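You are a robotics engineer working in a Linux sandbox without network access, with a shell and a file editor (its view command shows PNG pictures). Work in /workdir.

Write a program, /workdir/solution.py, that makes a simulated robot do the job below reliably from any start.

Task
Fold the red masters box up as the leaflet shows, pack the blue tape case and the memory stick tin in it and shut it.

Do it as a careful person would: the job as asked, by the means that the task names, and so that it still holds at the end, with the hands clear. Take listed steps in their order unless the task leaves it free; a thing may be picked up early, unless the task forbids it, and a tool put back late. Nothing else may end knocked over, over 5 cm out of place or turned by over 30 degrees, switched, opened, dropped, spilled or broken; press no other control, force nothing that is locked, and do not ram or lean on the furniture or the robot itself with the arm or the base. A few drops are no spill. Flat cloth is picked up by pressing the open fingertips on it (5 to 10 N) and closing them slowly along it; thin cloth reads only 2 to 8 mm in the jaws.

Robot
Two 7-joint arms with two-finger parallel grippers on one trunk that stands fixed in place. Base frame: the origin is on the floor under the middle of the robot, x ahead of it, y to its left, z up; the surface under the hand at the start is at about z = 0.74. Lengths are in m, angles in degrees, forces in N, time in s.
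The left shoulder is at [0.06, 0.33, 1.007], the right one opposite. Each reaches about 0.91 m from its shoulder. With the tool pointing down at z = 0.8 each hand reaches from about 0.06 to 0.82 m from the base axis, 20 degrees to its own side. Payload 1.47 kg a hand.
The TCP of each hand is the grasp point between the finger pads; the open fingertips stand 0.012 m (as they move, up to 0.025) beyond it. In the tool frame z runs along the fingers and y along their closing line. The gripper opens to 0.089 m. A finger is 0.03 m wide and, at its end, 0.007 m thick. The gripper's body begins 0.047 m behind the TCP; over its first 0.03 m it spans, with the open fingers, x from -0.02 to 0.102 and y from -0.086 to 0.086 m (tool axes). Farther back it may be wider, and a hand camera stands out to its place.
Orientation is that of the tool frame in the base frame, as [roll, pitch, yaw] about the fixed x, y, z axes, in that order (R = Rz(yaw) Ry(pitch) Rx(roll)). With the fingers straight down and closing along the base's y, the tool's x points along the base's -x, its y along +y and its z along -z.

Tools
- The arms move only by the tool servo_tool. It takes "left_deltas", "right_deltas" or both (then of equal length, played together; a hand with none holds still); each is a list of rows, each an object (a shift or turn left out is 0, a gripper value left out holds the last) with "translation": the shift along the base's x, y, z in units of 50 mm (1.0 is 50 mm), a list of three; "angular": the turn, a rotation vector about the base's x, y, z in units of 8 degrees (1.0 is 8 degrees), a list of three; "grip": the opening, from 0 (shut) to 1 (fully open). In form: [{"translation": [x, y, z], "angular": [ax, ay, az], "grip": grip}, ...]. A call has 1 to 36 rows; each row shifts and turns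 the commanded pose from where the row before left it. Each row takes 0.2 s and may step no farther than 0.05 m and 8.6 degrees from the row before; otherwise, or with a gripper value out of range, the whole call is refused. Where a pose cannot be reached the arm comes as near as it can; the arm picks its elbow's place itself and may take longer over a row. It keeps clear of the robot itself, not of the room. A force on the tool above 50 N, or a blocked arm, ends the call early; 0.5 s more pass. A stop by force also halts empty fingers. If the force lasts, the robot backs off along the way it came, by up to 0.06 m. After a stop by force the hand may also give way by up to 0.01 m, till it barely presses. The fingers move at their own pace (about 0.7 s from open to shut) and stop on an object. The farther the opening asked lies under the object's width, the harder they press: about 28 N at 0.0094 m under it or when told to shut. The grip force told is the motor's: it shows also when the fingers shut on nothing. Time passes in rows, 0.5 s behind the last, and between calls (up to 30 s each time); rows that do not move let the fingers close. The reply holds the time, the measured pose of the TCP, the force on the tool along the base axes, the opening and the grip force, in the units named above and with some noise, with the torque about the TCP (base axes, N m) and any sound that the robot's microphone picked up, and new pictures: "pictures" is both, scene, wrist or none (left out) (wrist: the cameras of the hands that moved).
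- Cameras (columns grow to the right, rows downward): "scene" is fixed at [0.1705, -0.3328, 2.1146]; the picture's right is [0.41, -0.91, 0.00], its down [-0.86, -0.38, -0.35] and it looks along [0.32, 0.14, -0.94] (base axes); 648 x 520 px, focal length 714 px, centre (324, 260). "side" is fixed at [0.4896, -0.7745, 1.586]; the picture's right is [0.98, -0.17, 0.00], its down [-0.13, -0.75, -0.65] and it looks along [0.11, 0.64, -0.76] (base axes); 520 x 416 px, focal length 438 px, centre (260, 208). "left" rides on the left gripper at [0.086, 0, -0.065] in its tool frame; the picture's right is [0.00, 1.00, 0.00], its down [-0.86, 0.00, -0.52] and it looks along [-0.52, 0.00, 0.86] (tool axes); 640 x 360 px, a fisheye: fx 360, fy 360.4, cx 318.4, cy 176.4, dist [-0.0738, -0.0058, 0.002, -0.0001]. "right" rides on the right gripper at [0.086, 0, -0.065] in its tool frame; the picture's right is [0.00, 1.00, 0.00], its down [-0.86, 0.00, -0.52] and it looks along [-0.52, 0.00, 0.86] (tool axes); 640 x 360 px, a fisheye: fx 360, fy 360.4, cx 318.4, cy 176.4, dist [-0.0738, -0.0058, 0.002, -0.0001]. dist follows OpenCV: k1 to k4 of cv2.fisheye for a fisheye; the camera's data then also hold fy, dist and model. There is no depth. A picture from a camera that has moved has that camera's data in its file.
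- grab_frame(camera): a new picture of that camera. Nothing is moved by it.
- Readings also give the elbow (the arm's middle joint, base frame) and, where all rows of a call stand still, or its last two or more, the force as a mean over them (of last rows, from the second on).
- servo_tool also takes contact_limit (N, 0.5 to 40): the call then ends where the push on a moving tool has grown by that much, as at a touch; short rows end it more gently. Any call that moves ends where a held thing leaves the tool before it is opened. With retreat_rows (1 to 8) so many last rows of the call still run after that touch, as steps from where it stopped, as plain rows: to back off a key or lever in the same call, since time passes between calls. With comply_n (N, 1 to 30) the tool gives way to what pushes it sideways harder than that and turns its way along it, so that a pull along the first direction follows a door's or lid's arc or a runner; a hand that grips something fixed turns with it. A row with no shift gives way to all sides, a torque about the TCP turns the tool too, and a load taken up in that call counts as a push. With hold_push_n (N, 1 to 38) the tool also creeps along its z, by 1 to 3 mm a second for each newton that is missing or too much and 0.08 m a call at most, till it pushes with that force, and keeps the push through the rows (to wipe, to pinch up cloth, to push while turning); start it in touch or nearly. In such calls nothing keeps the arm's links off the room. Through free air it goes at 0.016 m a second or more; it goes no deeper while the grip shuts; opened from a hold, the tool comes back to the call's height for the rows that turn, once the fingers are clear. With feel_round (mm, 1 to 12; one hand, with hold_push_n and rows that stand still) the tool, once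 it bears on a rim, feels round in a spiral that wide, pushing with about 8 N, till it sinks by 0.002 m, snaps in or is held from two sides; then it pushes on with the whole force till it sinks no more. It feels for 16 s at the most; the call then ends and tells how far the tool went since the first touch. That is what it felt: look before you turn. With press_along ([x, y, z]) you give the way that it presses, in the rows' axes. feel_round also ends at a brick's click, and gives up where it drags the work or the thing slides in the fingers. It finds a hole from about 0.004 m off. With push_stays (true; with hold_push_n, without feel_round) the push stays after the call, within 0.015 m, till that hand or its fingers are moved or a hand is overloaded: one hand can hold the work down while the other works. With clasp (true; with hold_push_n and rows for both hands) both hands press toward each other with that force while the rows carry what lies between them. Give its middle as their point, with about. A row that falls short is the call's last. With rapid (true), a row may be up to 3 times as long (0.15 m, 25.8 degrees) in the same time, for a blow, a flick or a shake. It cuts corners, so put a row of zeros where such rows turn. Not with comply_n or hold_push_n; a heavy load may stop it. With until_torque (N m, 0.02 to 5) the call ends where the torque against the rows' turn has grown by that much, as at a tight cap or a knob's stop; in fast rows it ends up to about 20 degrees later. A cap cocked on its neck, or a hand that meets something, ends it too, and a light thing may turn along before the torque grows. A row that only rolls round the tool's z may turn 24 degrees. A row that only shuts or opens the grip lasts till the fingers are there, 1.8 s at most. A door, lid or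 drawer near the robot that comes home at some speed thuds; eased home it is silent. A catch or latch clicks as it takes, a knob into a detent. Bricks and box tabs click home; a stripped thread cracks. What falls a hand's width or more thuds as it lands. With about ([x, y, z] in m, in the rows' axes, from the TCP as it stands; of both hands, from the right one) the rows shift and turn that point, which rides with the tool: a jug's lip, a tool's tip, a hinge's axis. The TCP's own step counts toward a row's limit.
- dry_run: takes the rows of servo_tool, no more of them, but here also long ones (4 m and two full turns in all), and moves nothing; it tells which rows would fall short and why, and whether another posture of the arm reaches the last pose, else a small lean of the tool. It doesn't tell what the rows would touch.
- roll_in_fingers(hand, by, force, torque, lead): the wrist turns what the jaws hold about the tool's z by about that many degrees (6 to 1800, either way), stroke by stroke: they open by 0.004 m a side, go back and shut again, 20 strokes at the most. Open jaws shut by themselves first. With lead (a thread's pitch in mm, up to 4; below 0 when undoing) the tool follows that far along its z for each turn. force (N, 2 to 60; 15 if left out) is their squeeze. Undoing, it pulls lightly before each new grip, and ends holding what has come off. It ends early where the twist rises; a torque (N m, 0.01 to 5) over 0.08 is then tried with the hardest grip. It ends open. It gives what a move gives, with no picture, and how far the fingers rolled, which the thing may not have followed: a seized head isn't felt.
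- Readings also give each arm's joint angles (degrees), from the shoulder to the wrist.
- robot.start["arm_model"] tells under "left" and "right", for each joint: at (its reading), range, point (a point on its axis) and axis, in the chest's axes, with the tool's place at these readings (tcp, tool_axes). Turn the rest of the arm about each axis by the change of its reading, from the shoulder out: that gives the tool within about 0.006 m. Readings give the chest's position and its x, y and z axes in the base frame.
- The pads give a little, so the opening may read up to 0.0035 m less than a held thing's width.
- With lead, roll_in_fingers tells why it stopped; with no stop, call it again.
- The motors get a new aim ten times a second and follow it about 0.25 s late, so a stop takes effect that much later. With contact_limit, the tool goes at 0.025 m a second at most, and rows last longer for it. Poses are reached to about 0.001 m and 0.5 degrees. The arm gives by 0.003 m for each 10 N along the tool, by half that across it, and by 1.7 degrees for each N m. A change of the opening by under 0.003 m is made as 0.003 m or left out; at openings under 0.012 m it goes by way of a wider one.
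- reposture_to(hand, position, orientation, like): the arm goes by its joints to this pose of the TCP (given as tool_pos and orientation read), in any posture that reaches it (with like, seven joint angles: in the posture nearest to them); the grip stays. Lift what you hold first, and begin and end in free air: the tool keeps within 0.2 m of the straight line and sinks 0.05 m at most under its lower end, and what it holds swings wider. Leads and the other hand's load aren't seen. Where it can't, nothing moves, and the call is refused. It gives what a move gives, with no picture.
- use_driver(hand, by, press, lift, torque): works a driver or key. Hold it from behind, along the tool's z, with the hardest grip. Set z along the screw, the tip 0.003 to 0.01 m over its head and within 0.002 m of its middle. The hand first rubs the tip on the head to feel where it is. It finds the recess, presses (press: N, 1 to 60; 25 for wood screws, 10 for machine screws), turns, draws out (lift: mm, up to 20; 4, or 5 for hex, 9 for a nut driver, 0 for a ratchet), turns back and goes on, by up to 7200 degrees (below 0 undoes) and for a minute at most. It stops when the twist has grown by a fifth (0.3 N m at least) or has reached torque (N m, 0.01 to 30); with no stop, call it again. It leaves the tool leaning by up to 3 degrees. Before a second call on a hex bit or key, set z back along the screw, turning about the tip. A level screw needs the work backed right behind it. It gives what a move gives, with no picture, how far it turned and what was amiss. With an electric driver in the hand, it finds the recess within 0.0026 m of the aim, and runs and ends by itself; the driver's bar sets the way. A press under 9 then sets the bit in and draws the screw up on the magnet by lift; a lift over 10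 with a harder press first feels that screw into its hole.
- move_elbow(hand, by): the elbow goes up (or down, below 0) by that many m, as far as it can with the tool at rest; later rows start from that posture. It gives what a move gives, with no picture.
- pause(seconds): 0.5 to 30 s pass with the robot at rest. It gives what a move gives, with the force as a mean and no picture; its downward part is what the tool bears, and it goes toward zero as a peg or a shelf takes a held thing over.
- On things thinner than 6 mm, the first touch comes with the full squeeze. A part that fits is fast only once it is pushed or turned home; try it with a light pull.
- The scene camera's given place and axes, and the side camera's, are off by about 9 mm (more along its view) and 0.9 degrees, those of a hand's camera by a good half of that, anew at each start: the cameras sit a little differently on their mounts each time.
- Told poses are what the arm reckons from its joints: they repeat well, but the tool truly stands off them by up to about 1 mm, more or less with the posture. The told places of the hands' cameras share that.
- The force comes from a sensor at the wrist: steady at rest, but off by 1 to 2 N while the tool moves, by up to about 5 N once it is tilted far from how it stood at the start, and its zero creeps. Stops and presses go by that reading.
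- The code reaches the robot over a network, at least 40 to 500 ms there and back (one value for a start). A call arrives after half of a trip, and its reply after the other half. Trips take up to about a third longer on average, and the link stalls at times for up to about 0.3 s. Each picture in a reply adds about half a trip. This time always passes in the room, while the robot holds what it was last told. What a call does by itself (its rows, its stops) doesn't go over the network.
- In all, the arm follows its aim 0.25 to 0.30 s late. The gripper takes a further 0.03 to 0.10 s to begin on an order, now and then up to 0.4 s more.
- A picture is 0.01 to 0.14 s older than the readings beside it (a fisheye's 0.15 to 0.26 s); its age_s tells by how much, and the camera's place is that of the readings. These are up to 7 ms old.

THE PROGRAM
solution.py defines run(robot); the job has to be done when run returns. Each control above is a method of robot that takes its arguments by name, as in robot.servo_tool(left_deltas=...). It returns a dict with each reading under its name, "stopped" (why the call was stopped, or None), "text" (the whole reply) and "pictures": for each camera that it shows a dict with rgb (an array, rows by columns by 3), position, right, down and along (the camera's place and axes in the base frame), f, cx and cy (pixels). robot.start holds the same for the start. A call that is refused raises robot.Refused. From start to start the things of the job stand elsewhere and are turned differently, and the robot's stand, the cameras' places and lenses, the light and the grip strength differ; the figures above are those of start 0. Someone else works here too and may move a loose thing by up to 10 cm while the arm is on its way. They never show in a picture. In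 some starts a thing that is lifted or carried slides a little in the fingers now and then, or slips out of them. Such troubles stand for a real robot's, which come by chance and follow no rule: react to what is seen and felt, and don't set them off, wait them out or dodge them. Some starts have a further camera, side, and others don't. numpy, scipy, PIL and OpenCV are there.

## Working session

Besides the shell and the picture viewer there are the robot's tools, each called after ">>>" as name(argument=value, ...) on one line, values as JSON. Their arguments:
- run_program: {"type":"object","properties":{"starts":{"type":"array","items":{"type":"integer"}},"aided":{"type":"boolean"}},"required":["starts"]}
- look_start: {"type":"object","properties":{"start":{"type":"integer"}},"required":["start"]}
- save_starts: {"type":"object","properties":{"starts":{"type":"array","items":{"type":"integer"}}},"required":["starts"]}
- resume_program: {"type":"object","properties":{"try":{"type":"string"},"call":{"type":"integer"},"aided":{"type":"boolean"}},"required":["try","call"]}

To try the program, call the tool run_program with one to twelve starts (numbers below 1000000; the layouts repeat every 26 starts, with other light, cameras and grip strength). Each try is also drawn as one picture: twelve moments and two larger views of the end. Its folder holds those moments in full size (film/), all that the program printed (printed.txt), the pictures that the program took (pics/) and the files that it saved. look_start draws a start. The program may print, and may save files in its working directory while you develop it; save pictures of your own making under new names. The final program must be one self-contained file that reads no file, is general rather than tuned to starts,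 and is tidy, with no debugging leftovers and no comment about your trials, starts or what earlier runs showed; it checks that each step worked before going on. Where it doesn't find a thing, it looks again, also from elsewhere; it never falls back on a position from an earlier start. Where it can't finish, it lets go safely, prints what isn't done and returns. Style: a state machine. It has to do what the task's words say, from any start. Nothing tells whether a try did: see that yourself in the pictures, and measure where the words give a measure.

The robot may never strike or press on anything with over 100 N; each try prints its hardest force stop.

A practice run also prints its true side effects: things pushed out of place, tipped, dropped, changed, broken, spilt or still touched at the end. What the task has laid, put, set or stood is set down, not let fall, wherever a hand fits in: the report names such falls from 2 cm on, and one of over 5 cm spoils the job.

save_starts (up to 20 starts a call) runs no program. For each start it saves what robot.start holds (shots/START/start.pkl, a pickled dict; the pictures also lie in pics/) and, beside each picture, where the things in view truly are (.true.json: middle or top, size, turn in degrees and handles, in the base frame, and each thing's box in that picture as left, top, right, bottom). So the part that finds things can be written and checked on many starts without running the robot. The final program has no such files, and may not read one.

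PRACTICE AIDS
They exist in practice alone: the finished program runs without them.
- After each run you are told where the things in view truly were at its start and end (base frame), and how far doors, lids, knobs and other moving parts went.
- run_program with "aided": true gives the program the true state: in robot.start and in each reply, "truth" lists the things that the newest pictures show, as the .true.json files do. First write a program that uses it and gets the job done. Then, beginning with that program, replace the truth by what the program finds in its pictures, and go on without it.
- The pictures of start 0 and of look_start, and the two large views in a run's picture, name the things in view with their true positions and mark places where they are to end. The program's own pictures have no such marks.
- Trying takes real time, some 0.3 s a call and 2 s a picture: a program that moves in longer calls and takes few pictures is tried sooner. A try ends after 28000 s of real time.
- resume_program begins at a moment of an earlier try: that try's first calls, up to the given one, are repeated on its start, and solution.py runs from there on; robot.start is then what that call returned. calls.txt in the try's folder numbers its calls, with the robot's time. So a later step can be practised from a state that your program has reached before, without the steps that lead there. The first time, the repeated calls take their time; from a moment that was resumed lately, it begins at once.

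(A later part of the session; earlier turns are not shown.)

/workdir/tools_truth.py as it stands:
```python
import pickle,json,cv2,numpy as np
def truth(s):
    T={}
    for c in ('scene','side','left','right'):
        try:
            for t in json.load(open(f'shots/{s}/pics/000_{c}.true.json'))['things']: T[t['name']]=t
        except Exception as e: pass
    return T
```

```bash
cd /workdir && ls && cat B L M && wc -l src/* dev/*
```

```text
B
L
M
dev
pics
runs
shots
solution.py
src
start0
tools_truth.py
v
#!/bin/bash
# build solution.py from src/, plus optional debug files
cd /workdir; cat src/*.py "$@" > solution.py; python3 -m pyflakes solution.py 2>/dev/null | head; python3 -c "import ast;ast.parse(open('solution.py').read())"
#!/bin/bash
d=$(ls -d /workdir/runs/* | sort -V | tail -1); echo $d; cut -c1-${1:-250} $d/log.txt
#!/usr/bin/env python3
# montage of the last run's pictures: ./M cam [cols] [scale] [first] [count]
import sys,glob,cv2,numpy as np
run=sorted(glob.glob('/workdir/runs/*'))[-1]
a=sys.argv[1:]+[None]*5
fs=sorted(glob.glob(f'{run}/pics/*_{a[0]}.png'),key=lambda f:int(f.split('/')[-1].split('_')[0])); cols=int(a[1] or 3); sc=float(a[2] or .75)
fs=fs[int(a[3] or 0):][:int(a[4] or 12)]
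ims=[]
for f in fs:
    im=cv2.resize(cv2.imread(f),None,fx=sc,fy=sc,interpolation=cv2.INTER_AREA); cv2.putText(im,f.split('/')[-1][:-4],(4,14),0,.5,(0,255,255),1); ims.append(im)
while len(ims)%cols: ims.append(ims[0]*0)
cv2.imwrite('/workdir/v/m.png',np.vstack([np.hstack(ims[i:i+cols]) for i in range(0,len(ims),cols)]))
   73 src/1_base.py
  193 src/2_hand.py
   76 src/3_box.py
  223 src/4_vision.py
   16 dev/cam.py
   30 dev/e1.py
   44 dev/e10.py
   16 dev/e11.py
   18 dev/e12.py
   19 dev/e13.py
    7 dev/e14.py
    9 dev/e15.py
    5 dev/e16.py
   14 dev/e17.py
   10 dev/e18.py
   24 dev/e19.py
   35 dev/e2.py
   22 dev/e20.py
    7 dev/e21.py
    7 dev/e3.py
   19 dev/e4.py
   24 dev/e5.py
   37 dev/e5_front.py
   14 dev/e6.py
   32 dev/e7.py
   14 dev/e8.py
   17 dev/e9.py
   16 dev/fitc.py
   15 dev/kin.py
   87 dev/lib.py
  143 dev/lib2.py
   11 dev/o1.py
   12 dev/o2.py
   54 dev/steps.py
   47 dev/steps2.py
   38 dev/steps3.py
   55 dev/steps4.py
   38 dev/steps5.py
   54 dev/steps6.py
   17 dev/t1.py
   19 dev/t2.py
    5 dev/tv.py
   20 dev/x1.py
 1636 total
```

```bash
cd /workdir && cat src/1_base.py src/2_hand.py src/3_box.py
```

```text
"""Fold the masters box, pack the tape case and the tin in it, and shut it.

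Lengths are in mm, angles in degrees and forces in N; z = 0 is the table top.
The box frame has its origin in the middle of the box's floor, x toward the lid
and y toward its left side.
"""
import re

import cv2
import numpy as np
from scipy.optimize import least_squares
from scipy.spatial.transform import Rotation

TABLE_HEIGHT = 740.0
FULL_OPENING = 88.9


class StepFailed(Exception):
    """A step did not have its effect; it may be tried again."""


class Slipped(StepFailed):
    """What the hand carried has left the fingers."""


def sin(angle):
    return np.sin(np.radians(angle))


def cos(angle):
    return np.cos(np.radians(angle))


def wrap(angle, middle=0.0):
    return (angle - middle + 180) % 360 - 180 + middle


def turn_z(angle):
    return Rotation.from_euler('z', angle, degrees=True)


def to_mm(position):
    return np.array(position) * 1000 - [0, 0, TABLE_HEIGHT]


def to_metres(point):
    return list((point + [0, 0, TABLE_HEIGHT]) / 1000)


class Frame:
    """A place and a heading on the table."""

    def __init__(self, x=0.0, y=0.0, yaw=0.0):
        self.x, self.y, self.yaw = x, y, yaw
        self.origin = np.array([x, y, 0.0])
        self.turn = turn_z(yaw)
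        self.matrix = self.turn.as_matrix()

    def to_world(self, points):
        return np.asarray(points, float) @ self.matrix.T + self.origin

    def to_local(self, points):
        return (np.asarray(points, float) - self.origin) @ self.matrix

    def distance(self, other):
        return np.hypot(self.x - other.x, self.y - other.y)

    def near(self, other, distance, angle):
        return self.distance(other) < distance and abs(wrap(self.yaw - other.yaw)) < angle


WORLD = Frame()


# ---------------------------------------------------------------- hands

def tip(x, y, z, azimuth, lean=(0, 0), width=0):
    """A hand pose: the middle of the fingertips, the way that the camera stands out,
    the lean of the hand's upper end toward x and y, and the opening."""
    return np.array([x, y, z, azimuth, *lean, width], float)


def lean_turn(lean):
    return Rotation.from_rotvec(np.radians([-lean[1], lean[0], 0]))


def corner(point, offset, azimuth, lean=(0, 0), width=0):
    """The pose that brings the spot at a level offset from the fingertips' middle to a point."""
    middle = np.array(point, float) - lean_turn(lean).apply([*offset, 0])
    return tip(*middle, azimuth, lean, width)


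def changed(pose, z=None, width=None):
    pose = pose.copy()
    if z is not None:
        pose[2] = z
    if width is not None:
        pose[6] = width
    return pose


def finger_reach(width):
    """How far the fingertips stand beyond the TCP at this opening."""
    return np.sqrt(55 ** 2 - (width / 2 - 9) ** 2) - 30


class Hand:
    """One arm. Paths are lists of tip poses in a frame."""

    FINGERS_DOWN = Rotation.from_euler('x', 180, degrees=True)
    STILL = {'translation': [0, 0, 0]}

    def __init__(self, robot, name):
        self.robot, self.name = robot, name
        self.side = 1 if name == 'left' else -1
        self.shoulder = np.array([60.0, 330.0 * self.side])
        self.mid_azimuth = -35 * self.side
        self.reading = robot.start
        self.clicks = 0
        self.holding = False
        self.width = self.opening()
        self.aim = self.tool()

    def tool(self):
        return (to_mm(self.reading[self.name + '_tool_pos']),
                Rotation.from_euler('xyz', self.reading[self.name + '_orientation'], degrees=True))

    def opening(self):
        return self.reading[self.name + '_opening'] * 1000

    def force(self, frame):
        force = self.reading.get(self.name + '_mean force', self.reading[self.name + '_wrist_force'])
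        return np.array(force) @ frame.matrix

    def measured(self, frame):
        return self._pose_of(frame, *self.tool(), self.opening())

    def aimed(self, frame):
        return self._pose_of(frame, *self.aim, self.width)

    def _pose_of(self, frame, tcp, turn, width):
        middle = frame.to_local(tcp + turn.apply([0, 0, finger_reach(width)]))
        local = frame.turn.inv() * turn
        up = local.apply([0, 0, -1])
        lean = up[:2] * np.degrees(np.arccos(min(1, up[2]))) / max(1e-9, np.hypot(*up[:2]))
        out = (lean_turn(lean).inv() * local).apply([1, 0, 0])
        azimuth = wrap(np.degrees(np.arctan2(out[1], out[0])), self.mid_azimuth - frame.yaw)
        return tip(*middle, azimuth, lean, width)

    def _tool_at(self, frame, pose):
        turn = frame.turn * lean_turn(pose[4:6]) * turn_z(pose[3]) * self.FINGERS_DOWN
        return frame.to_world(pose[:3]) - turn.apply([0, 0, finger_reach(pose[6])]), turn

    def _servo(self, rows, **options):
        self.reading = self.robot.servo_tool(**{self.name + '_deltas': rows}, **options)
        self.clicks += sum(line.count('click') for line in self.reading['text'].split('\n') if 'heard' in line)
        return self.reading['stopped']

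    def move(self, frame, path, step=45, still=0, carrying=False, **options):
        """Follow the path in rows of at most step mm. Tells whether a touch ended it."""
        poses, last = [], self.aimed(frame)
        for pose in np.atleast_2d(path).copy():
            pose[3] = wrap(pose[3], self.mid_azimuth - frame.yaw)
            change = pose - last
            travel = np.linalg.norm(change[:3]) + 0.45 * np.linalg.norm(change[4:6])
            count = int(np.ceil(max(travel / step, np.linalg.norm(change[3:6]) / 8, 1) - 1e-6))
            poses += [last + change * (i + 1) / count for i in range(count)]
            last = pose
        return self._follow([(*self._tool_at(frame, p), p[6]) for p in poses + [last] * still], carrying, options)

    def _follow(self, targets, carrying, options):
        while targets:
            rows, taken = [], []
            while targets and len(rows) < 36:
                tcp, turn, width = targets.pop(0)
                shift = (tcp - self.aim[0]) / 50
                twist = np.degrees((turn * self.aim[1].inv()).as_rotvec()) / 8
                count = int(max(np.linalg.norm(shift), np.linalg.norm(twist) / 1.05)) + 1
                if rows and len(rows) + count > 36:
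                    targets.insert(0, (tcp, turn, width))
                    break
                row = {'translation': list(shift / count), 'angular': list(twist / count)}
                if abs(width - self.width) > 1e-6:
                    row['grip'] = float(np.clip(width / FULL_OPENING, 0, 1))
                rows += [row] * count
                taken += [(tcp, turn, width)] * count
                self.aim, self.width = (tcp, turn), width
            stopped = self._servo(rows, **options)
            if not stopped and 'out of reach' not in self.reading['text']:
                continue
            self.aim = self.tool()
            if stopped and 'as was asked' in stopped:
                return True
            self.width = self.opening()
            if not stopped or 'held thing left' not in stopped:
                raise StepFailed(f'the {self.name} arm {stopped or "cannot reach"}')
            if carrying:
                raise Slipped(f'the load left the {self.name} hand')
            row = int(re.search(r'row (\d+)', stopped).group(1))
            targets = taken[min(row, len(taken)) - 1:] + targets
        return False

    def fly(self, frame, path, **options):
        """Move through free air, and count from where the hand then truly stands."""
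        self.move(frame, path, still=2, **options)
        self.aim = self.tool()

    def wait(self, seconds):
        self.reading = self.robot.pause(seconds=seconds)

    def press(self, force):
        """Bear down on what lies just under the fingertips, and keep that push up.
        The arm gives outward under it, which a shift toward the shoulder makes up for."""
        inward = self.shoulder - self.aim[0][:2]
        shift = {'translation': [*(inward / np.linalg.norm(inward) * 0.23 * force / 50 / 6), 0]}
        self.holding = True
        stopped = self._servo([self.STILL] * 3 + [shift] * 6 + [self.STILL] * 3,
                              hold_push_n=force, push_stays=True, press_along=[0, 0, -1])
        self.aim = self.tool()
        if stopped:
            raise StepFailed(f'the {self.name} arm {stopped}')

    def rise(self, z=110):
        """Go straight up to this height, if the hand is under it."""
        pose = self.aimed(WORLD)
        for _ in range(2 if self.holding else 1):
            self.fly(WORLD, changed(pose, z=max(z, pose[2])))
        self.holding = False

    def slide_with(self, frame, stations):
        """Take what the hand pinches, which stands at frame, through these frames."""
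        pose, targets = self.aimed(frame), []
        for goal in stations:
            change = np.array([goal.x - frame.x, goal.y - frame.y, goal.yaw - frame.yaw])
            count = int(max(np.hypot(*change[:2]) / 15, abs(change[2]) / 4)) + 1
            for i in range(count):
                between = Frame(*([frame.x, frame.y, frame.yaw] + change * (i + 1) / count))
                targets.append((*self._tool_at(between, pose), self.width))
            frame = goal
        self._follow(targets, True, {})

    def reposture(self, pose):
        """Go to a pose by the joints, with the elbow up and the wrist in the middle of its range."""
        tcp, turn = self._tool_at(WORLD, pose)
        like = self._joints_for(np.array(to_metres(tcp)), turn, [35, 10, 0, 110, 0, 60, self.side * pose[3] + 35])
        self.reading = self.robot.reposture_to(hand=self.name, position=to_metres(tcp), like=like,
                                               orientation=list(turn.as_euler('xyz', degrees=True)))
        self.aim = self.tool()

    def _joints_for(self, position, turn, seed):
        start = self.robot.start
        model = start['arm_model'][self.name]
        chest, axes = np.array(start['chest position']), np.array(start['chest axes'])
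        points, directions = np.array(model['point']) @ axes + chest, np.array(model['axis']) @ axes
        directions /= np.linalg.norm(directions, axis=1)[:, None]

        def error(joints):
            tcp = np.array(model['tcp']) @ axes + chest
            tool = Rotation.from_matrix((np.array(model['tool_axes']) @ axes).T)
            for i in reversed(range(7)):
                joint = Rotation.from_rotvec(directions[i] * np.radians(joints[i] - model['at'][i]))
                tcp, tool = joint.apply(tcp - points[i]) + points[i], joint * tool
            return np.r_[tcp - position, 0.3 * (tool * turn.inv()).as_rotvec(), 1e-4 * (joints - seed)]

        return list(least_squares(error, np.array(seed, float)).x)


# ---------------------------------------------------------------- the box

CARD = 3.0
FRONT_HINGE, BACK_HINGE, SIDE_HINGE, EAR_HINGE = -71.5, 71.5, 91.5, 68.0
WALL, WALL_TOP, INNER_WALL = 38.1, 6.8, 35.0
LID_HINGE, FLAP_HINGE, WING_HINGE = 109.6, 242.5, 87.0
WING, FLAP = 29.5, 31.0
RIM = WALL + CARD


def mirrored(half):
    return half + [(x, -y) for x, y in reversed(half)]


def blank_panels():
    """name: (parent, a point on its hinge, the way that it stands out when flat, its outline when flat)"""
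    panels = {
        'floor': (None, None, None, mirrored([(-71.5, 91.5), (71.5, 91.5)])),
        'front': ('floor', (FRONT_HINGE, 0), (-1, 0), mirrored([(-109.6, 91.5), (-71.5, 91.5)])),
        'wall top': ('front', (-109.6, 0), (-1, 0), mirrored([(-116.4, 88.5), (-109.6, 88.5)])),
        'inner': ('wall top', (-116.4, 0), (-1, 0),
                  mirrored([(-152, 32), (-155.3, 36), (-155.3, 64), (-152, 68), (-152, 86), (-116.4, 88.5)])),
        'back': ('floor', (BACK_HINGE, 0), (1, 0), mirrored([(71.5, 91.5), (109.6, 91.5)])),
        'lid': ('back', (LID_HINGE, 0), (1, 0), mirrored([(109.6, 87), (242.5, 87)])),
        'flap': ('lid', (FLAP_HINGE, 0), (1, 0), mirrored([(242.5, 82.5), (273.3, 70.5)])),
    }
    ears = {-1: [(-68, 95), (-117, 95), (-117, 117.5), (-96.5, 127.5), (-68, 127.5)],
            1: [(68, 95), (114.5, 95), (114.5, 117), (95, 127.5), (68, 127.5)]}
    wing = [(116.5, 87), (117.5, 93), (128, 104.5), (139, 112), (151, 116.7), (226, 116.7), (236.5, 87)]
    for s in (1, -1):
        panels['side', s] = ('floor', (0, s * SIDE_HINGE), (0, s),
                             [(-68, s * 91.5), (-68, s * 129.5), (68, s * 129.5), (68, s * 91.5)])
        panels['wing', s] = ('lid', (0, s * WING_HINGE), (0, s), [(x, s * y) for x, y in wing])
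        for end in (1, -1):
            panels['ear', s, end] = (('side', s), (end * EAR_HINGE, 0), (end, 0), [(x, s * y) for x, y in ears[end]])
    return panels


class BoxShape:
    """The card's panels, and points along their borders, for any fold angles."""

    def __init__(self):
        self.panels = blank_panels()
        self.rows, points, normals = {}, [], []
        for name, (_, _, _, outline) in self.panels.items():
            outline, first = np.array(outline, float), len(points)
            sense = np.sign(cv2.contourArea(outline.astype(np.float32), oriented=True))
            for a, b in zip(outline, np.roll(outline, -1, axis=0)):
                length = np.linalg.norm(b - a)
                count = int(length / 4) + 1
                points += [a + (b - a) * (i + 0.5) / count for i in range(count)]
                normals += [np.array([b[1] - a[1], a[0] - b[0]]) * sense / length] * count
            self.rows[name] = slice(first, len(points))
        self.flat = np.c_[points, np.full(len(points), CARD / 2)]
        self.flat_normals = np.c_[normals, np.zeros(len(points))]

    def folded(self, angles):
        """The border points in the middle of the card, their outward normals and the panels' normals."""
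        placed = {None: (np.eye(3), np.zeros(3))}
        points, outward, faces = (np.empty_like(self.flat) for _ in range(3))
        for name, (parent, hinge, out, _) in self.panels.items():
            matrix, shift = placed[parent]
            if angles.get(name):
                fold = lean_turn(-np.array(out) * angles[name]).as_matrix()
                pivot = np.array([*hinge, CARD / 2])
                matrix, shift = matrix @ fold, shift + matrix @ (pivot - fold @ pivot)
            placed[name], rows = (matrix, shift), self.rows[name]
            points[rows] = self.flat[rows] @ matrix.T + shift
            outward[rows] = self.flat_normals[rows] @ matrix.T
            faces[rows] = matrix[:, 2]
        return points, outward, faces


BOX = BoxShape()
```

```bash
cd /workdir && cat src/4_vision.py dev/t2.py dev/tv.py dev/x1.py
```

```text
# ---------------------------------------------------------------- seeing

class View:
    """A picture and its camera. mount is the camera's error: a shift and a turn in its own axes."""

    def __init__(self, picture, mount):
        self.rgb = np.asarray(picture['rgb'], np.float32)
        self.lens, self.mount = picture, mount
        self.position = to_mm(picture['position'])
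        self.axes = np.array([picture['right'], picture['down'], picture['along']])
        red, green, blue = cv2.split(self.rgb)
        self.redness = np.minimum(red - green, red - 2 * green + blue)
        self.red = cv2.GaussianBlur(self.redness, (0, 0), 0.8) > 0.2 * (red + green) + 4

    def project(self, points, mount=None):
        mount = self.mount if mount is None else mount
        turn = Rotation.from_rotvec(np.radians(mount[3:])).as_matrix()
        seen = ((points - self.position) @ self.axes.T - mount[:3]) @ turn
        lens = self.lens
        if lens.get('model') == 'fisheye':
            radius = np.maximum(np.hypot(seen[..., 0], seen[..., 1]), 1e-9)
            angle = np.minimum(np.arctan2(radius, seen[..., 2]), 1.5)
            scale = angle * np.polyval([*lens['dist'][::-1], 1], angle ** 2) / radius
        else:
            scale = 1 / np.maximum(seen[..., 2], 1)
        return seen[..., :2] * scale[..., None] * [lens['f'], lens.get('fy', lens['f'])] + [lens['cx'], lens['cy']]

    def inside(self, pixels, margin=3):
        return np.all((pixels >= margin) & (pixels < np.array(self.rgb.shape[1::-1]) - 1 - margin), axis=-1)

    def from_above(self, frame, half_x, half_y, z, scale):
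        """The plane at height z round a frame, with x along the columns and y along the rows, and its points."""
        x, y = np.meshgrid(np.arange(-half_x, half_x + scale / 2, scale), np.arange(-half_y, half_y + scale / 2, scale))
        points = frame.to_world(np.dstack([x, y, np.full_like(x, z)]))
        return sample(self.rgb, self.project(points)), points


def sample(image, pixels):
    pixels = pixels.astype(np.float32)
    return cv2.remap(image, pixels[..., 0], pixels[..., 1], cv2.INTER_LINEAR)


def box_mask(view, pixels):
    mask = np.zeros(view.red.shape, np.uint8)
    for rows in BOX.rows.values():
        cv2.fillPoly(mask, [np.round(pixels[rows] * 8).astype(np.int32)], 1, shift=3)
    return mask


def match_outline(view, frame, angles, reach):
    """Pair points of the box's expected outline with the red edge found within reach mm of them.
    Gives the points' numbers, their offsets to the seen face, the edges' pixels, the normals in
    mm per pixel, and how many points were looked for."""
    points, outward, faces = BOX.folded(angles)
    eye = frame.to_local(view.position)
    facing = np.sum((eye - points) * faces, axis=1) / np.linalg.norm(eye - points, axis=1)
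    offsets = faces * np.sign(facing)[:, None] * CARD / 2
    points = points + offsets
    pixels = view.project(frame.to_world(points))
    along = view.project(frame.to_world(points + np.cross(faces, outward))) - pixels
    normals = along[:, ::-1] * [1, -1] / np.maximum(np.linalg.norm(along, axis=1), 1e-6)[:, None]
    normals *= np.sign(np.sum((view.project(frame.to_world(points + outward)) - pixels) * normals, axis=1))[:, None]
    mm_per_pixel = np.linalg.norm(eye - points, axis=1) / view.lens['f']
    mask = cv2.dilate(box_mask(view, pixels), np.ones((2, 2), np.uint8)).astype(np.float32)
    beyond = pixels[:, None] + normals[:, None] * np.array([3, 5, 8])[:, None]
    free = (sample(mask, beyond).max(axis=1) < 0.1) & view.inside(pixels, 8) & (np.abs(facing) > 0.2)
    rows = np.flatnonzero(free)
    if len(rows) == 0:
        return rows, offsets[rows], pixels[rows], normals[rows], 0
    span = int(reach / np.median(mm_per_pixel[rows])) + 5
    steps = np.arange(-span, span + 1)
    lines = pixels[rows, None] + normals[rows, None] * steps[:, None]
    redness, colour = sample(view.redness, lines), sample(view.rgb, lines)
    inner, outer = redness[:, :-6], redness[:, 6:]
    card = inner > 0.2 * (colour[:, :-6, 0] + colour[:, :-6, 1]) + 4
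    ground = (outer < 0.25 * inner) & (colour[:, 6:].max(axis=2) > 45) & view.inside(lines[:, 6:])
    half = (inner + outer) / 2
    crossing = card & ground & (redness[:, 3:-3] >= half) & (redness[:, 4:-2] < half)
    nearest = np.argmin(np.where(crossing, np.abs(steps[3:-3]), 1e3), axis=1)
    hit = np.flatnonzero(crossing.any(axis=1))
    at = nearest[hit]
    high, low = redness[hit, at + 3], redness[hit, at + 4]
    distance = steps[at + 3] + (high - half[hit, at]) / (high - low)
    found = rows[hit]
    return (found, offsets[found], pixels[found] + normals[found] * distance[:, None],
            normals[found] * mm_per_pixel[found, None], len(rows))


def fit_box(views, frame, angles, loose=None, calibrate=False, reaches=(14, 7, 4, 3)):
    """Fit the box's place, the fold angles in loose (name: spread) and, with calibrate, the cameras'
    mounts to the red outline. Gives the frame, the angles, and the points that fit: number and share."""
    loose = loose or {}
    mounts = list({id(view.mount): view.mount for view in views}.values()) if calibrate else []
    start = np.array([frame.x, frame.y, frame.yaw, *[angles.get(name, 0) for name in loose], *np.zeros(6 * len(mounts))])
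    spread = np.array([100, 100, 30, *loose.values(), *[4, 4, 4, 0.5, 0.5, 0.5] * len(mounts)])

    def unpack(values):
        own = {id(mount): values[3 + len(loose) + 6 * i:][:6] for i, mount in enumerate(mounts)}
        return Frame(*values[:3]), {**angles, **dict(zip(loose, values[3:]))}, own

    def gaps(values):
        place, folds, own = unpack(values)
        points = BOX.folded(folds)[0]
        return np.concatenate([
            np.sum((view.project(place.to_world(points[rows] + offsets), own.get(id(view.mount))) - pixels) * normals, axis=1)
            for view, (rows, offsets, pixels, normals, _) in zip(views, matches)])

    values = start.copy()
    for reach in reaches:
        place, folds, _ = unpack(values)
        matches = [match_outline(view, place, folds, reach) for view in views]
        for _ in range(4):
            gap = gaps(values)
            slopes = np.array([gaps(values + 0.01 * unit) - gap for unit in np.eye(len(values))]).T / 0.01
            weights = 1 / (1 + (gap / (reach / 4)) ** 2) ** 2 / 2
            values += np.linalg.solve(slopes.T @ (slopes * weights[:, None]) + np.diag(1.0 / spread ** 2),
                                      (start - values) / spread ** 2 - slopes.T @ (weights * gap))
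        for mount in mounts:
            mount[:] = unpack(values)[2][id(mount)]
    fitting = int(np.sum(np.abs(gaps(values)) < 2))
    return (*unpack(values)[:2], fitting, fitting / max(1, sum(match[4] for match in matches)))


def search_box(view, angles):
    """A rough place for the box from its red patch in a view of the whole table, or None."""
    area = Frame(600, 0)
    points = view.from_above(area, 400, 560, CARD, 8)[1]
    red = sample(view.red.astype(np.float32), view.project(points)) > 0.5
    count, labels, stats, _ = cv2.connectedComponentsWithStats(
        cv2.morphologyEx(red.astype(np.uint8), cv2.MORPH_CLOSE, np.ones((2, 2), np.uint8)))
    if count < 2:
        return None
    middle = points[labels == 1 + np.argmax(stats[1:, cv2.CC_STAT_AREA])].mean(axis=0)
    shape = BOX.folded(angles)[0]
    seen = cv2.blur(view.red.astype(np.float32), (3, 3)) - 0.5
    best, best_score = None, 0
    for yaw in range(-180, 180, 5):
        origin = middle - turn_z(yaw).apply((shape.min(axis=0) + shape.max(axis=0)) / 2)
        pixels = view.project(Frame(*origin[:2], yaw).to_world(shape))
        mask = box_mask(view, pixels)
        left, top, width, height = cv2.boundingRect(mask)
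        if width == 0:
            continue
        around = np.pad(seen, 25)[top:top + height + 50, left:left + width + 50]
        scores = cv2.matchTemplate(around, mask[top:top + height, left:left + width].astype(np.float32), cv2.TM_CCORR)
        _, score, _, shift = cv2.minMaxLoc(scores)
        if score > best_score:
            base = view.project(origin)
            slopes = np.array([view.project(origin + unit) - base for unit in np.eye(3)[:2]]).T
            best, best_score = Frame(*(origin[:2] + np.linalg.solve(slopes, np.array(shift) - 25)), yaw), score
    return best


class Item:
    """A flat thing to pack. Its frame has x along its length."""

    def __init__(self, name, size, blue, side):
        self.name, self.blue, self.side = name, blue, side
        self.length, self.width, self.height = size
        self.frame = None
        self.packed = False

    def corners(self):
        return self.frame.to_world([(a * self.length / 2, b * self.width / 2, 0) for a in (1, -1) for b in (1, -1)])


def rectangle_kernel(half_length, half_width, yaw, size, scale):
    x, y = np.meshgrid(*[np.arange(-size, size + 1) * scale] * 2)
    return (np.abs(x * cos(yaw) + y * sin(yaw)) <= half_length) & (np.abs(y * cos(yaw) - x * sin(yaw)) <= half_width)


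def search_item(view, item, area, half_x, half_y):
    """A rough place for the item in the area: a bright patch of its size, blue or not as it is, or None."""
    scale = 3
    image, points = view.from_above(area, half_x, half_y, item.height, scale)
    brightness = image.min(axis=2)
    grey = (image.max(axis=2) < 1.35 * brightness) & (brightness > 50)
    if grey.sum() < 100:
        return None
    table = np.median(image[grey], axis=0)
    ground = cv2.medianBlur(np.where(grey, brightness, table.min()).astype(np.uint8), 61)
    balanced = image / table
    blue = (balanced[..., 2] > 1.35 * balanced[..., 0]) & (balanced[..., 2] > 0.35)
    patch = (blue | (brightness > 1.13 * ground)).astype(np.float32)
    best, best_score = None, 0.3
    for yaw in range(0, 180, 10):
        face, gap, ring = (rectangle_kernel(item.length / 2 + more, item.width / 2 + more, yaw, 26, scale)
                           for more in (0, 5, 18))
        ring &= ~gap
        scores = cv2.filter2D(patch, -1, face / face.sum() - 2.0 * ring / ring.sum(), borderType=cv2.BORDER_CONSTANT)
        blueness = cv2.filter2D(blue.astype(np.float32), -1, gap / face.sum(), borderType=cv2.BORDER_CONSTANT)
        scores[(blueness > 0.05) != item.blue] = 0
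        _, score, _, (column, row) = cv2.minMaxLoc(scores)
        if score > best_score:
            best, best_score = Frame(*points[row, column, :2], area.yaw + yaw), score
    return best


def fit_item(view, item, frame):
    """The place near frame at which the item's top has edges all round, or None."""
    scale, half = 0.5, 75
    for turns in (np.arange(-12, 13, 2), np.arange(-2, 2.1, 0.5)):
        results = []
        for yaw in frame.yaw + turns:
            image = view.from_above(Frame(frame.x, frame.y, yaw), half, half, item.height, scale)[0]
            image = np.log(cv2.GaussianBlur(image, (0, 0), 1.2) + 20)
            score, shift, weakest = 0, [], 1
            for axis, size, other in ((1, item.length, item.width), (0, item.width, item.length)):
                middle, band = int(half / scale), int((other / 2 - 8) / scale)
                slope = np.take(np.gradient(image, axis=axis), range(middle - band, middle + band), axis=1 - axis)
                edges = np.sqrt(np.linalg.norm(slope.mean(axis=1 - axis), axis=1))
                edges = cv2.dilate(edges[:, None], np.ones((3, 1)))[:, 0]
                shifts, apart = np.arange(-24, 25), int(size / 2 / scale)
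                pairs = edges[middle + shifts - apart] * edges[middle + shifts + apart]
                score += np.sqrt(pairs.max())
                weakest = min(weakest, pairs.max())
                shift.append(shifts[np.argmax(pairs)] * scale)
            results.append((score, weakest, *Frame(frame.x, frame.y, yaw).to_world([*shift, 0])[:2], yaw))
        _, weakest, *place = max(results)
        frame = Frame(*place)
    return frame if weakest > 0.02 else None

exec(open('/workdir/dev/tv.py').read())
from tools_truth import truth
items=[Item('blue tape case',(80,57,16),True,1),Item('memory stick tin',(94,44,17),False,-1)]
def err(f,t): 
    if f is None: return 'None'
    return f"({f.x-t['centre'][0]*1000:.1f},{f.y-t['centre'][1]*1000:.1f},{wrap(2*(f.yaw-t['yaw']))/2:.1f})"
for s in range(26):
    st=pickle.load(open(f'shots/{s}/start.pkl','rb')); T=truth(s); T=T if isinstance(T,dict) else {x['name']:x for x in T}
    v=View(st['pictures']['scene'],np.zeros(6)); t=time.time(); f=search_box(v,{}); F=tframe(T); g,_,n,sh=fit_box([v],f,{})
    print(s,F.to_local(f.origin)[:2],round(wrap(f.yaw-F.yaw)),F.to_local(g.origin)[:2],round(wrap(g.yaw-F.yaw),1),n,round(sh,2),*[err(search_item(v,i,Frame(560,0),260,600),T[i.name]) for i in items],round(time.time()-t,1))
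for s in (10,21,4):
    S=pickle.load(open(f'runs/054_start{s}/survey.pkl','rb')); F=tframe(S['truth'])
    m={'L':np.zeros(6),'R':np.zeros(6)}; V=[View(S[k],m[k[0]]) for k in ('L0','L1','L2','R0','R1')]
    fit_box(V,F,{},calibrate=True,reaches=(20,10,5,3,3))
    for i,h in zip(items,'LR'):
        t=S['truth'][i.name]; o=[err(search_item(View(S['scene'],np.zeros(6)),i,Frame(560,0),260,600),t)]
        for k in ('','2'):
            v=View(S[i.name+k],m[h]); f=search_item(v,i,Frame(t['centre'][0]*1000,t['centre'][1]*1000),180,180); o+=[err(f,t),err(f and fit_item(v,i,f),t)]
        print(s,i.name,*o)
import glob,pickle,sys,time
exec(''.join(open(f).read() for f in sorted(glob.glob('/workdir/src/[1-4]*.py'))))
np.set_printoptions(suppress=True,precision=2,linewidth=200)
def tframe(T):
    b=T['red masters box']; return Frame(b['centre'][0]*1000,b['centre'][1]*1000,wrap(b['yaw']+90))
import pickle
def run(robot):
    L,R=Hand(robot,'left'),Hand(robot,'right'); out={}
    for h in (L,R): h.reposture(tip(300,450*h.side,220,90*h.side)); h.fly(WORLD,tip(300,450*h.side,220,90*h.side))
    r=robot.grab_frame(camera='scene'); out['scene']=r['pictures']['scene']
    T={t['name']:t for t in r['truth']}; out['truth']=T
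    b=T['red masters box']; F=Frame(b['centre'][0]*1000,b['centre'][1]*1000,wrap(b['yaw']+90))
    c=F.to_world([60,0,0]); yaw=wrap(2*F.yaw)/2; V=Frame(c[0],c[1],yaw)
    def shot(h,k): out[k]=robot.grab_frame(camera=h.name)['pictures'][h.name]
    L.fly(V,tip(-60,100,190,90)); shot(L,'L0')
    L.fly(V,tip(-40,60,110,60)); shot(L,'L1')
    L.fly(V,tip(-100,-20,170,-170)); shot(L,'L2')
    for h,n in ((L,'blue tape case'),(R,'memory stick tin')):
        p=np.array(T[n]['centre'])*1000
        h.fly(WORLD,tip(p[0],p[1],120,90*h.side,width=85)); shot(h,n)
        h.fly(WORLD,tip(p[0],p[1]+20*h.side,60,90*h.side,width=85)); shot(h,n+'2')
        if h is L: h.fly(WORLD,tip(300,450,220,90))
    R.fly(WORLD,tip(p[0],p[1],190,-90)); R.fly(V,tip(-100,-60,190,-110)); shot(R,'R0')
    R.fly(V,tip(-100,20,130,170)); shot(R,'R1')
    pickle.dump(out,open('survey.pkl','wb'))
```

```bash
cd /workdir && PYTHONPATH=$PYTHONPATH:. python3 dev/t2.py
```

```text
0 [36.36 18.05] -1 [36.12 15.86] 0.6 162 0.48 (30.0,3.0,3.0) (-172.0,-189.0,-25.0) 0.5
1 [15.31 -0.83] 2 [14.04  1.  ] -0.6 331 0.99 (13.0,-1.0,4.0) (137.0,712.0,86.0) 0.5
2 [-14.61   6.34] -2 [-15.69   5.41] -0.5 330 1.0 (-16.0,-3.0,0.0) (-17.0,-1.0,7.0) 0.5
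3 [10.2   6.42] 2 [9.68 5.38] -0.3 207 0.62 (9.0,-1.0,3.0) (22.0,94.0,-33.0) 0.5
4 [ 25.68 -16.55] 0 [ 28.17 -17.68] 0.3 172 0.52 (32.0,-15.0,-3.0) (30.0,-5.0,5.0) 0.5
5 [-31.4  15. ] 1 [-31.92  14.28] 0.2 262 0.79 (-19.0,26.0,3.0) (48.0,127.0,-83.0) 0.5
6 [ 13.12 -16.72] 2 [ 16.17 -14.54] 0.3 149 0.45 None (-37.0,448.0,-87.0) 0.5
7 [11.32 25.51] -2 [11.78 19.86] 0.0 285 0.85 (15.0,8.0,0.0) (-26.0,804.0,28.0) 0.5
8 [-17.91  14.27] 2 [-14.28  11.83] 2.0 150 0.45 None (-133.0,-23.0,-14.0) 0.5
9 [3.99 3.76] 0 [6.1  1.42] 0.6 234 0.7 (0.0,-20.0,-79.0) (24.0,53.0,-23.0) 0.5
10 [ 11.02 -20.89] 1 [  9.88 -20.31] 0.9 327 0.98 None (-73.0,488.0,3.0) 0.5
11 [-19.57  -6.81] 3 [-17.18  -5.7 ] 1.0 217 0.65 (-22.0,-12.0,-1.0) (286.0,-56.0,-62.0) 0.5
12 [7.24 4.07] -1 [6.93 3.85] -0.0 316 0.94 None (-35.0,450.0,73.0) 0.5
13 [-20.55  24.8 ] 0 [-17.27  20.9 ] 1.6 184 0.55 (-31.0,8.0,2.0) (-102.0,472.0,-83.0) 0.5
14 [1.26 1.73] -3 [ 0.67 -0.39] -1.2 286 0.86 None (-39.0,-241.0,-36.0) 0.5
15 [  2.03 -12.18] -3 [  2.5  -15.63] -0.7 323 0.96 None (-61.0,-159.0,45.0) 0.6
16 [  0.03 -15.29] 0 [ -2.21 -17.01] -0.9 168 0.5 (9.0,-20.0,5.0) (-164.0,37.0,-12.0) 0.6
17 [14.42  6.46] 4 [14.72 -2.77] -0.3 167 0.5 (16.0,-1.0,-3.0) (62.0,283.0,-36.0) 0.6
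18 [ 1.8  17.35] 0 [ 2.95 15.43] 0.1 274 0.82 None (-124.0,121.0,-43.0) 0.5
19 [15.51 22.01] -1 [14.27 19.95] 0.8 226 0.68 (-3.0,18.0,-1.0) (-184.0,99.0,-27.0) 0.5
20 [-3.56  5.12] -2 [-3.19  2.38] -0.6 224 0.67 (-6.0,1.0,4.0) (-4.0,3.0,-3.0) 0.5
21 [17.38 23.43] -1 [16.91 16.28] 0.5 206 0.62 None (4.0,460.0,72.0) 0.5
22 [13.08  5.93] -1 [11.78  5.52] -0.8 323 0.97 None (-4.0,489.0,-1.0) 0.5
23 [  2.56 -14.55] 0 [  3.19 -15.05] -0.5 190 0.57 (9.0,-16.0,-1.0) (-49.0,-373.0,-24.0) 0.5
24 [ 7.11 -9.52] 0 [ 5.05 -9.07] 1.2 168 0.5 (8.0,-16.0,4.0) (355.0,-278.0,17.0) 0.5
25 [-19.99 -18.27] 1 [-19.48 -17.44] 0.3 332 1.0 (-14.0,-18.0,4.0) (-24.0,-20.0,6.0) 0.6
10 blue tape case None (0.0,3.0,5.0) (2.0,2.7,0.5) (0.0,6.0,-5.0) (2.2,-0.3,0.0)
10 memory stick tin (-73.0,494.0,-7.0) (0.0,0.0,3.0) (0.7,-1.4,0.0) (0.0,0.0,3.0) (1.2,-1.3,0.0)
21 blue tape case None (0.0,0.0,0.0) (2.0,1.5,-0.5) (0.0,6.0,0.0) (1.5,0.5,-0.5)
21 memory stick tin (4.0,460.0,72.0) (0.0,0.0,2.0) (0.3,-1.0,0.0) (0.0,0.0,2.0) (0.0,0.0,0.5)
4 blue tape case (32.0,-15.0,-3.0) (-3.0,0.0,-3.0) (-1.7,2.6,0.5) (-3.0,6.0,-3.0) (-1.2,1.6,0.5)
4 memory stick tin (30.0,-5.0,5.0) (0.0,0.0,5.0) (0.6,-0.9,1.0) (0.0,0.0,5.0) (0.5,-0.4,1.0)
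```

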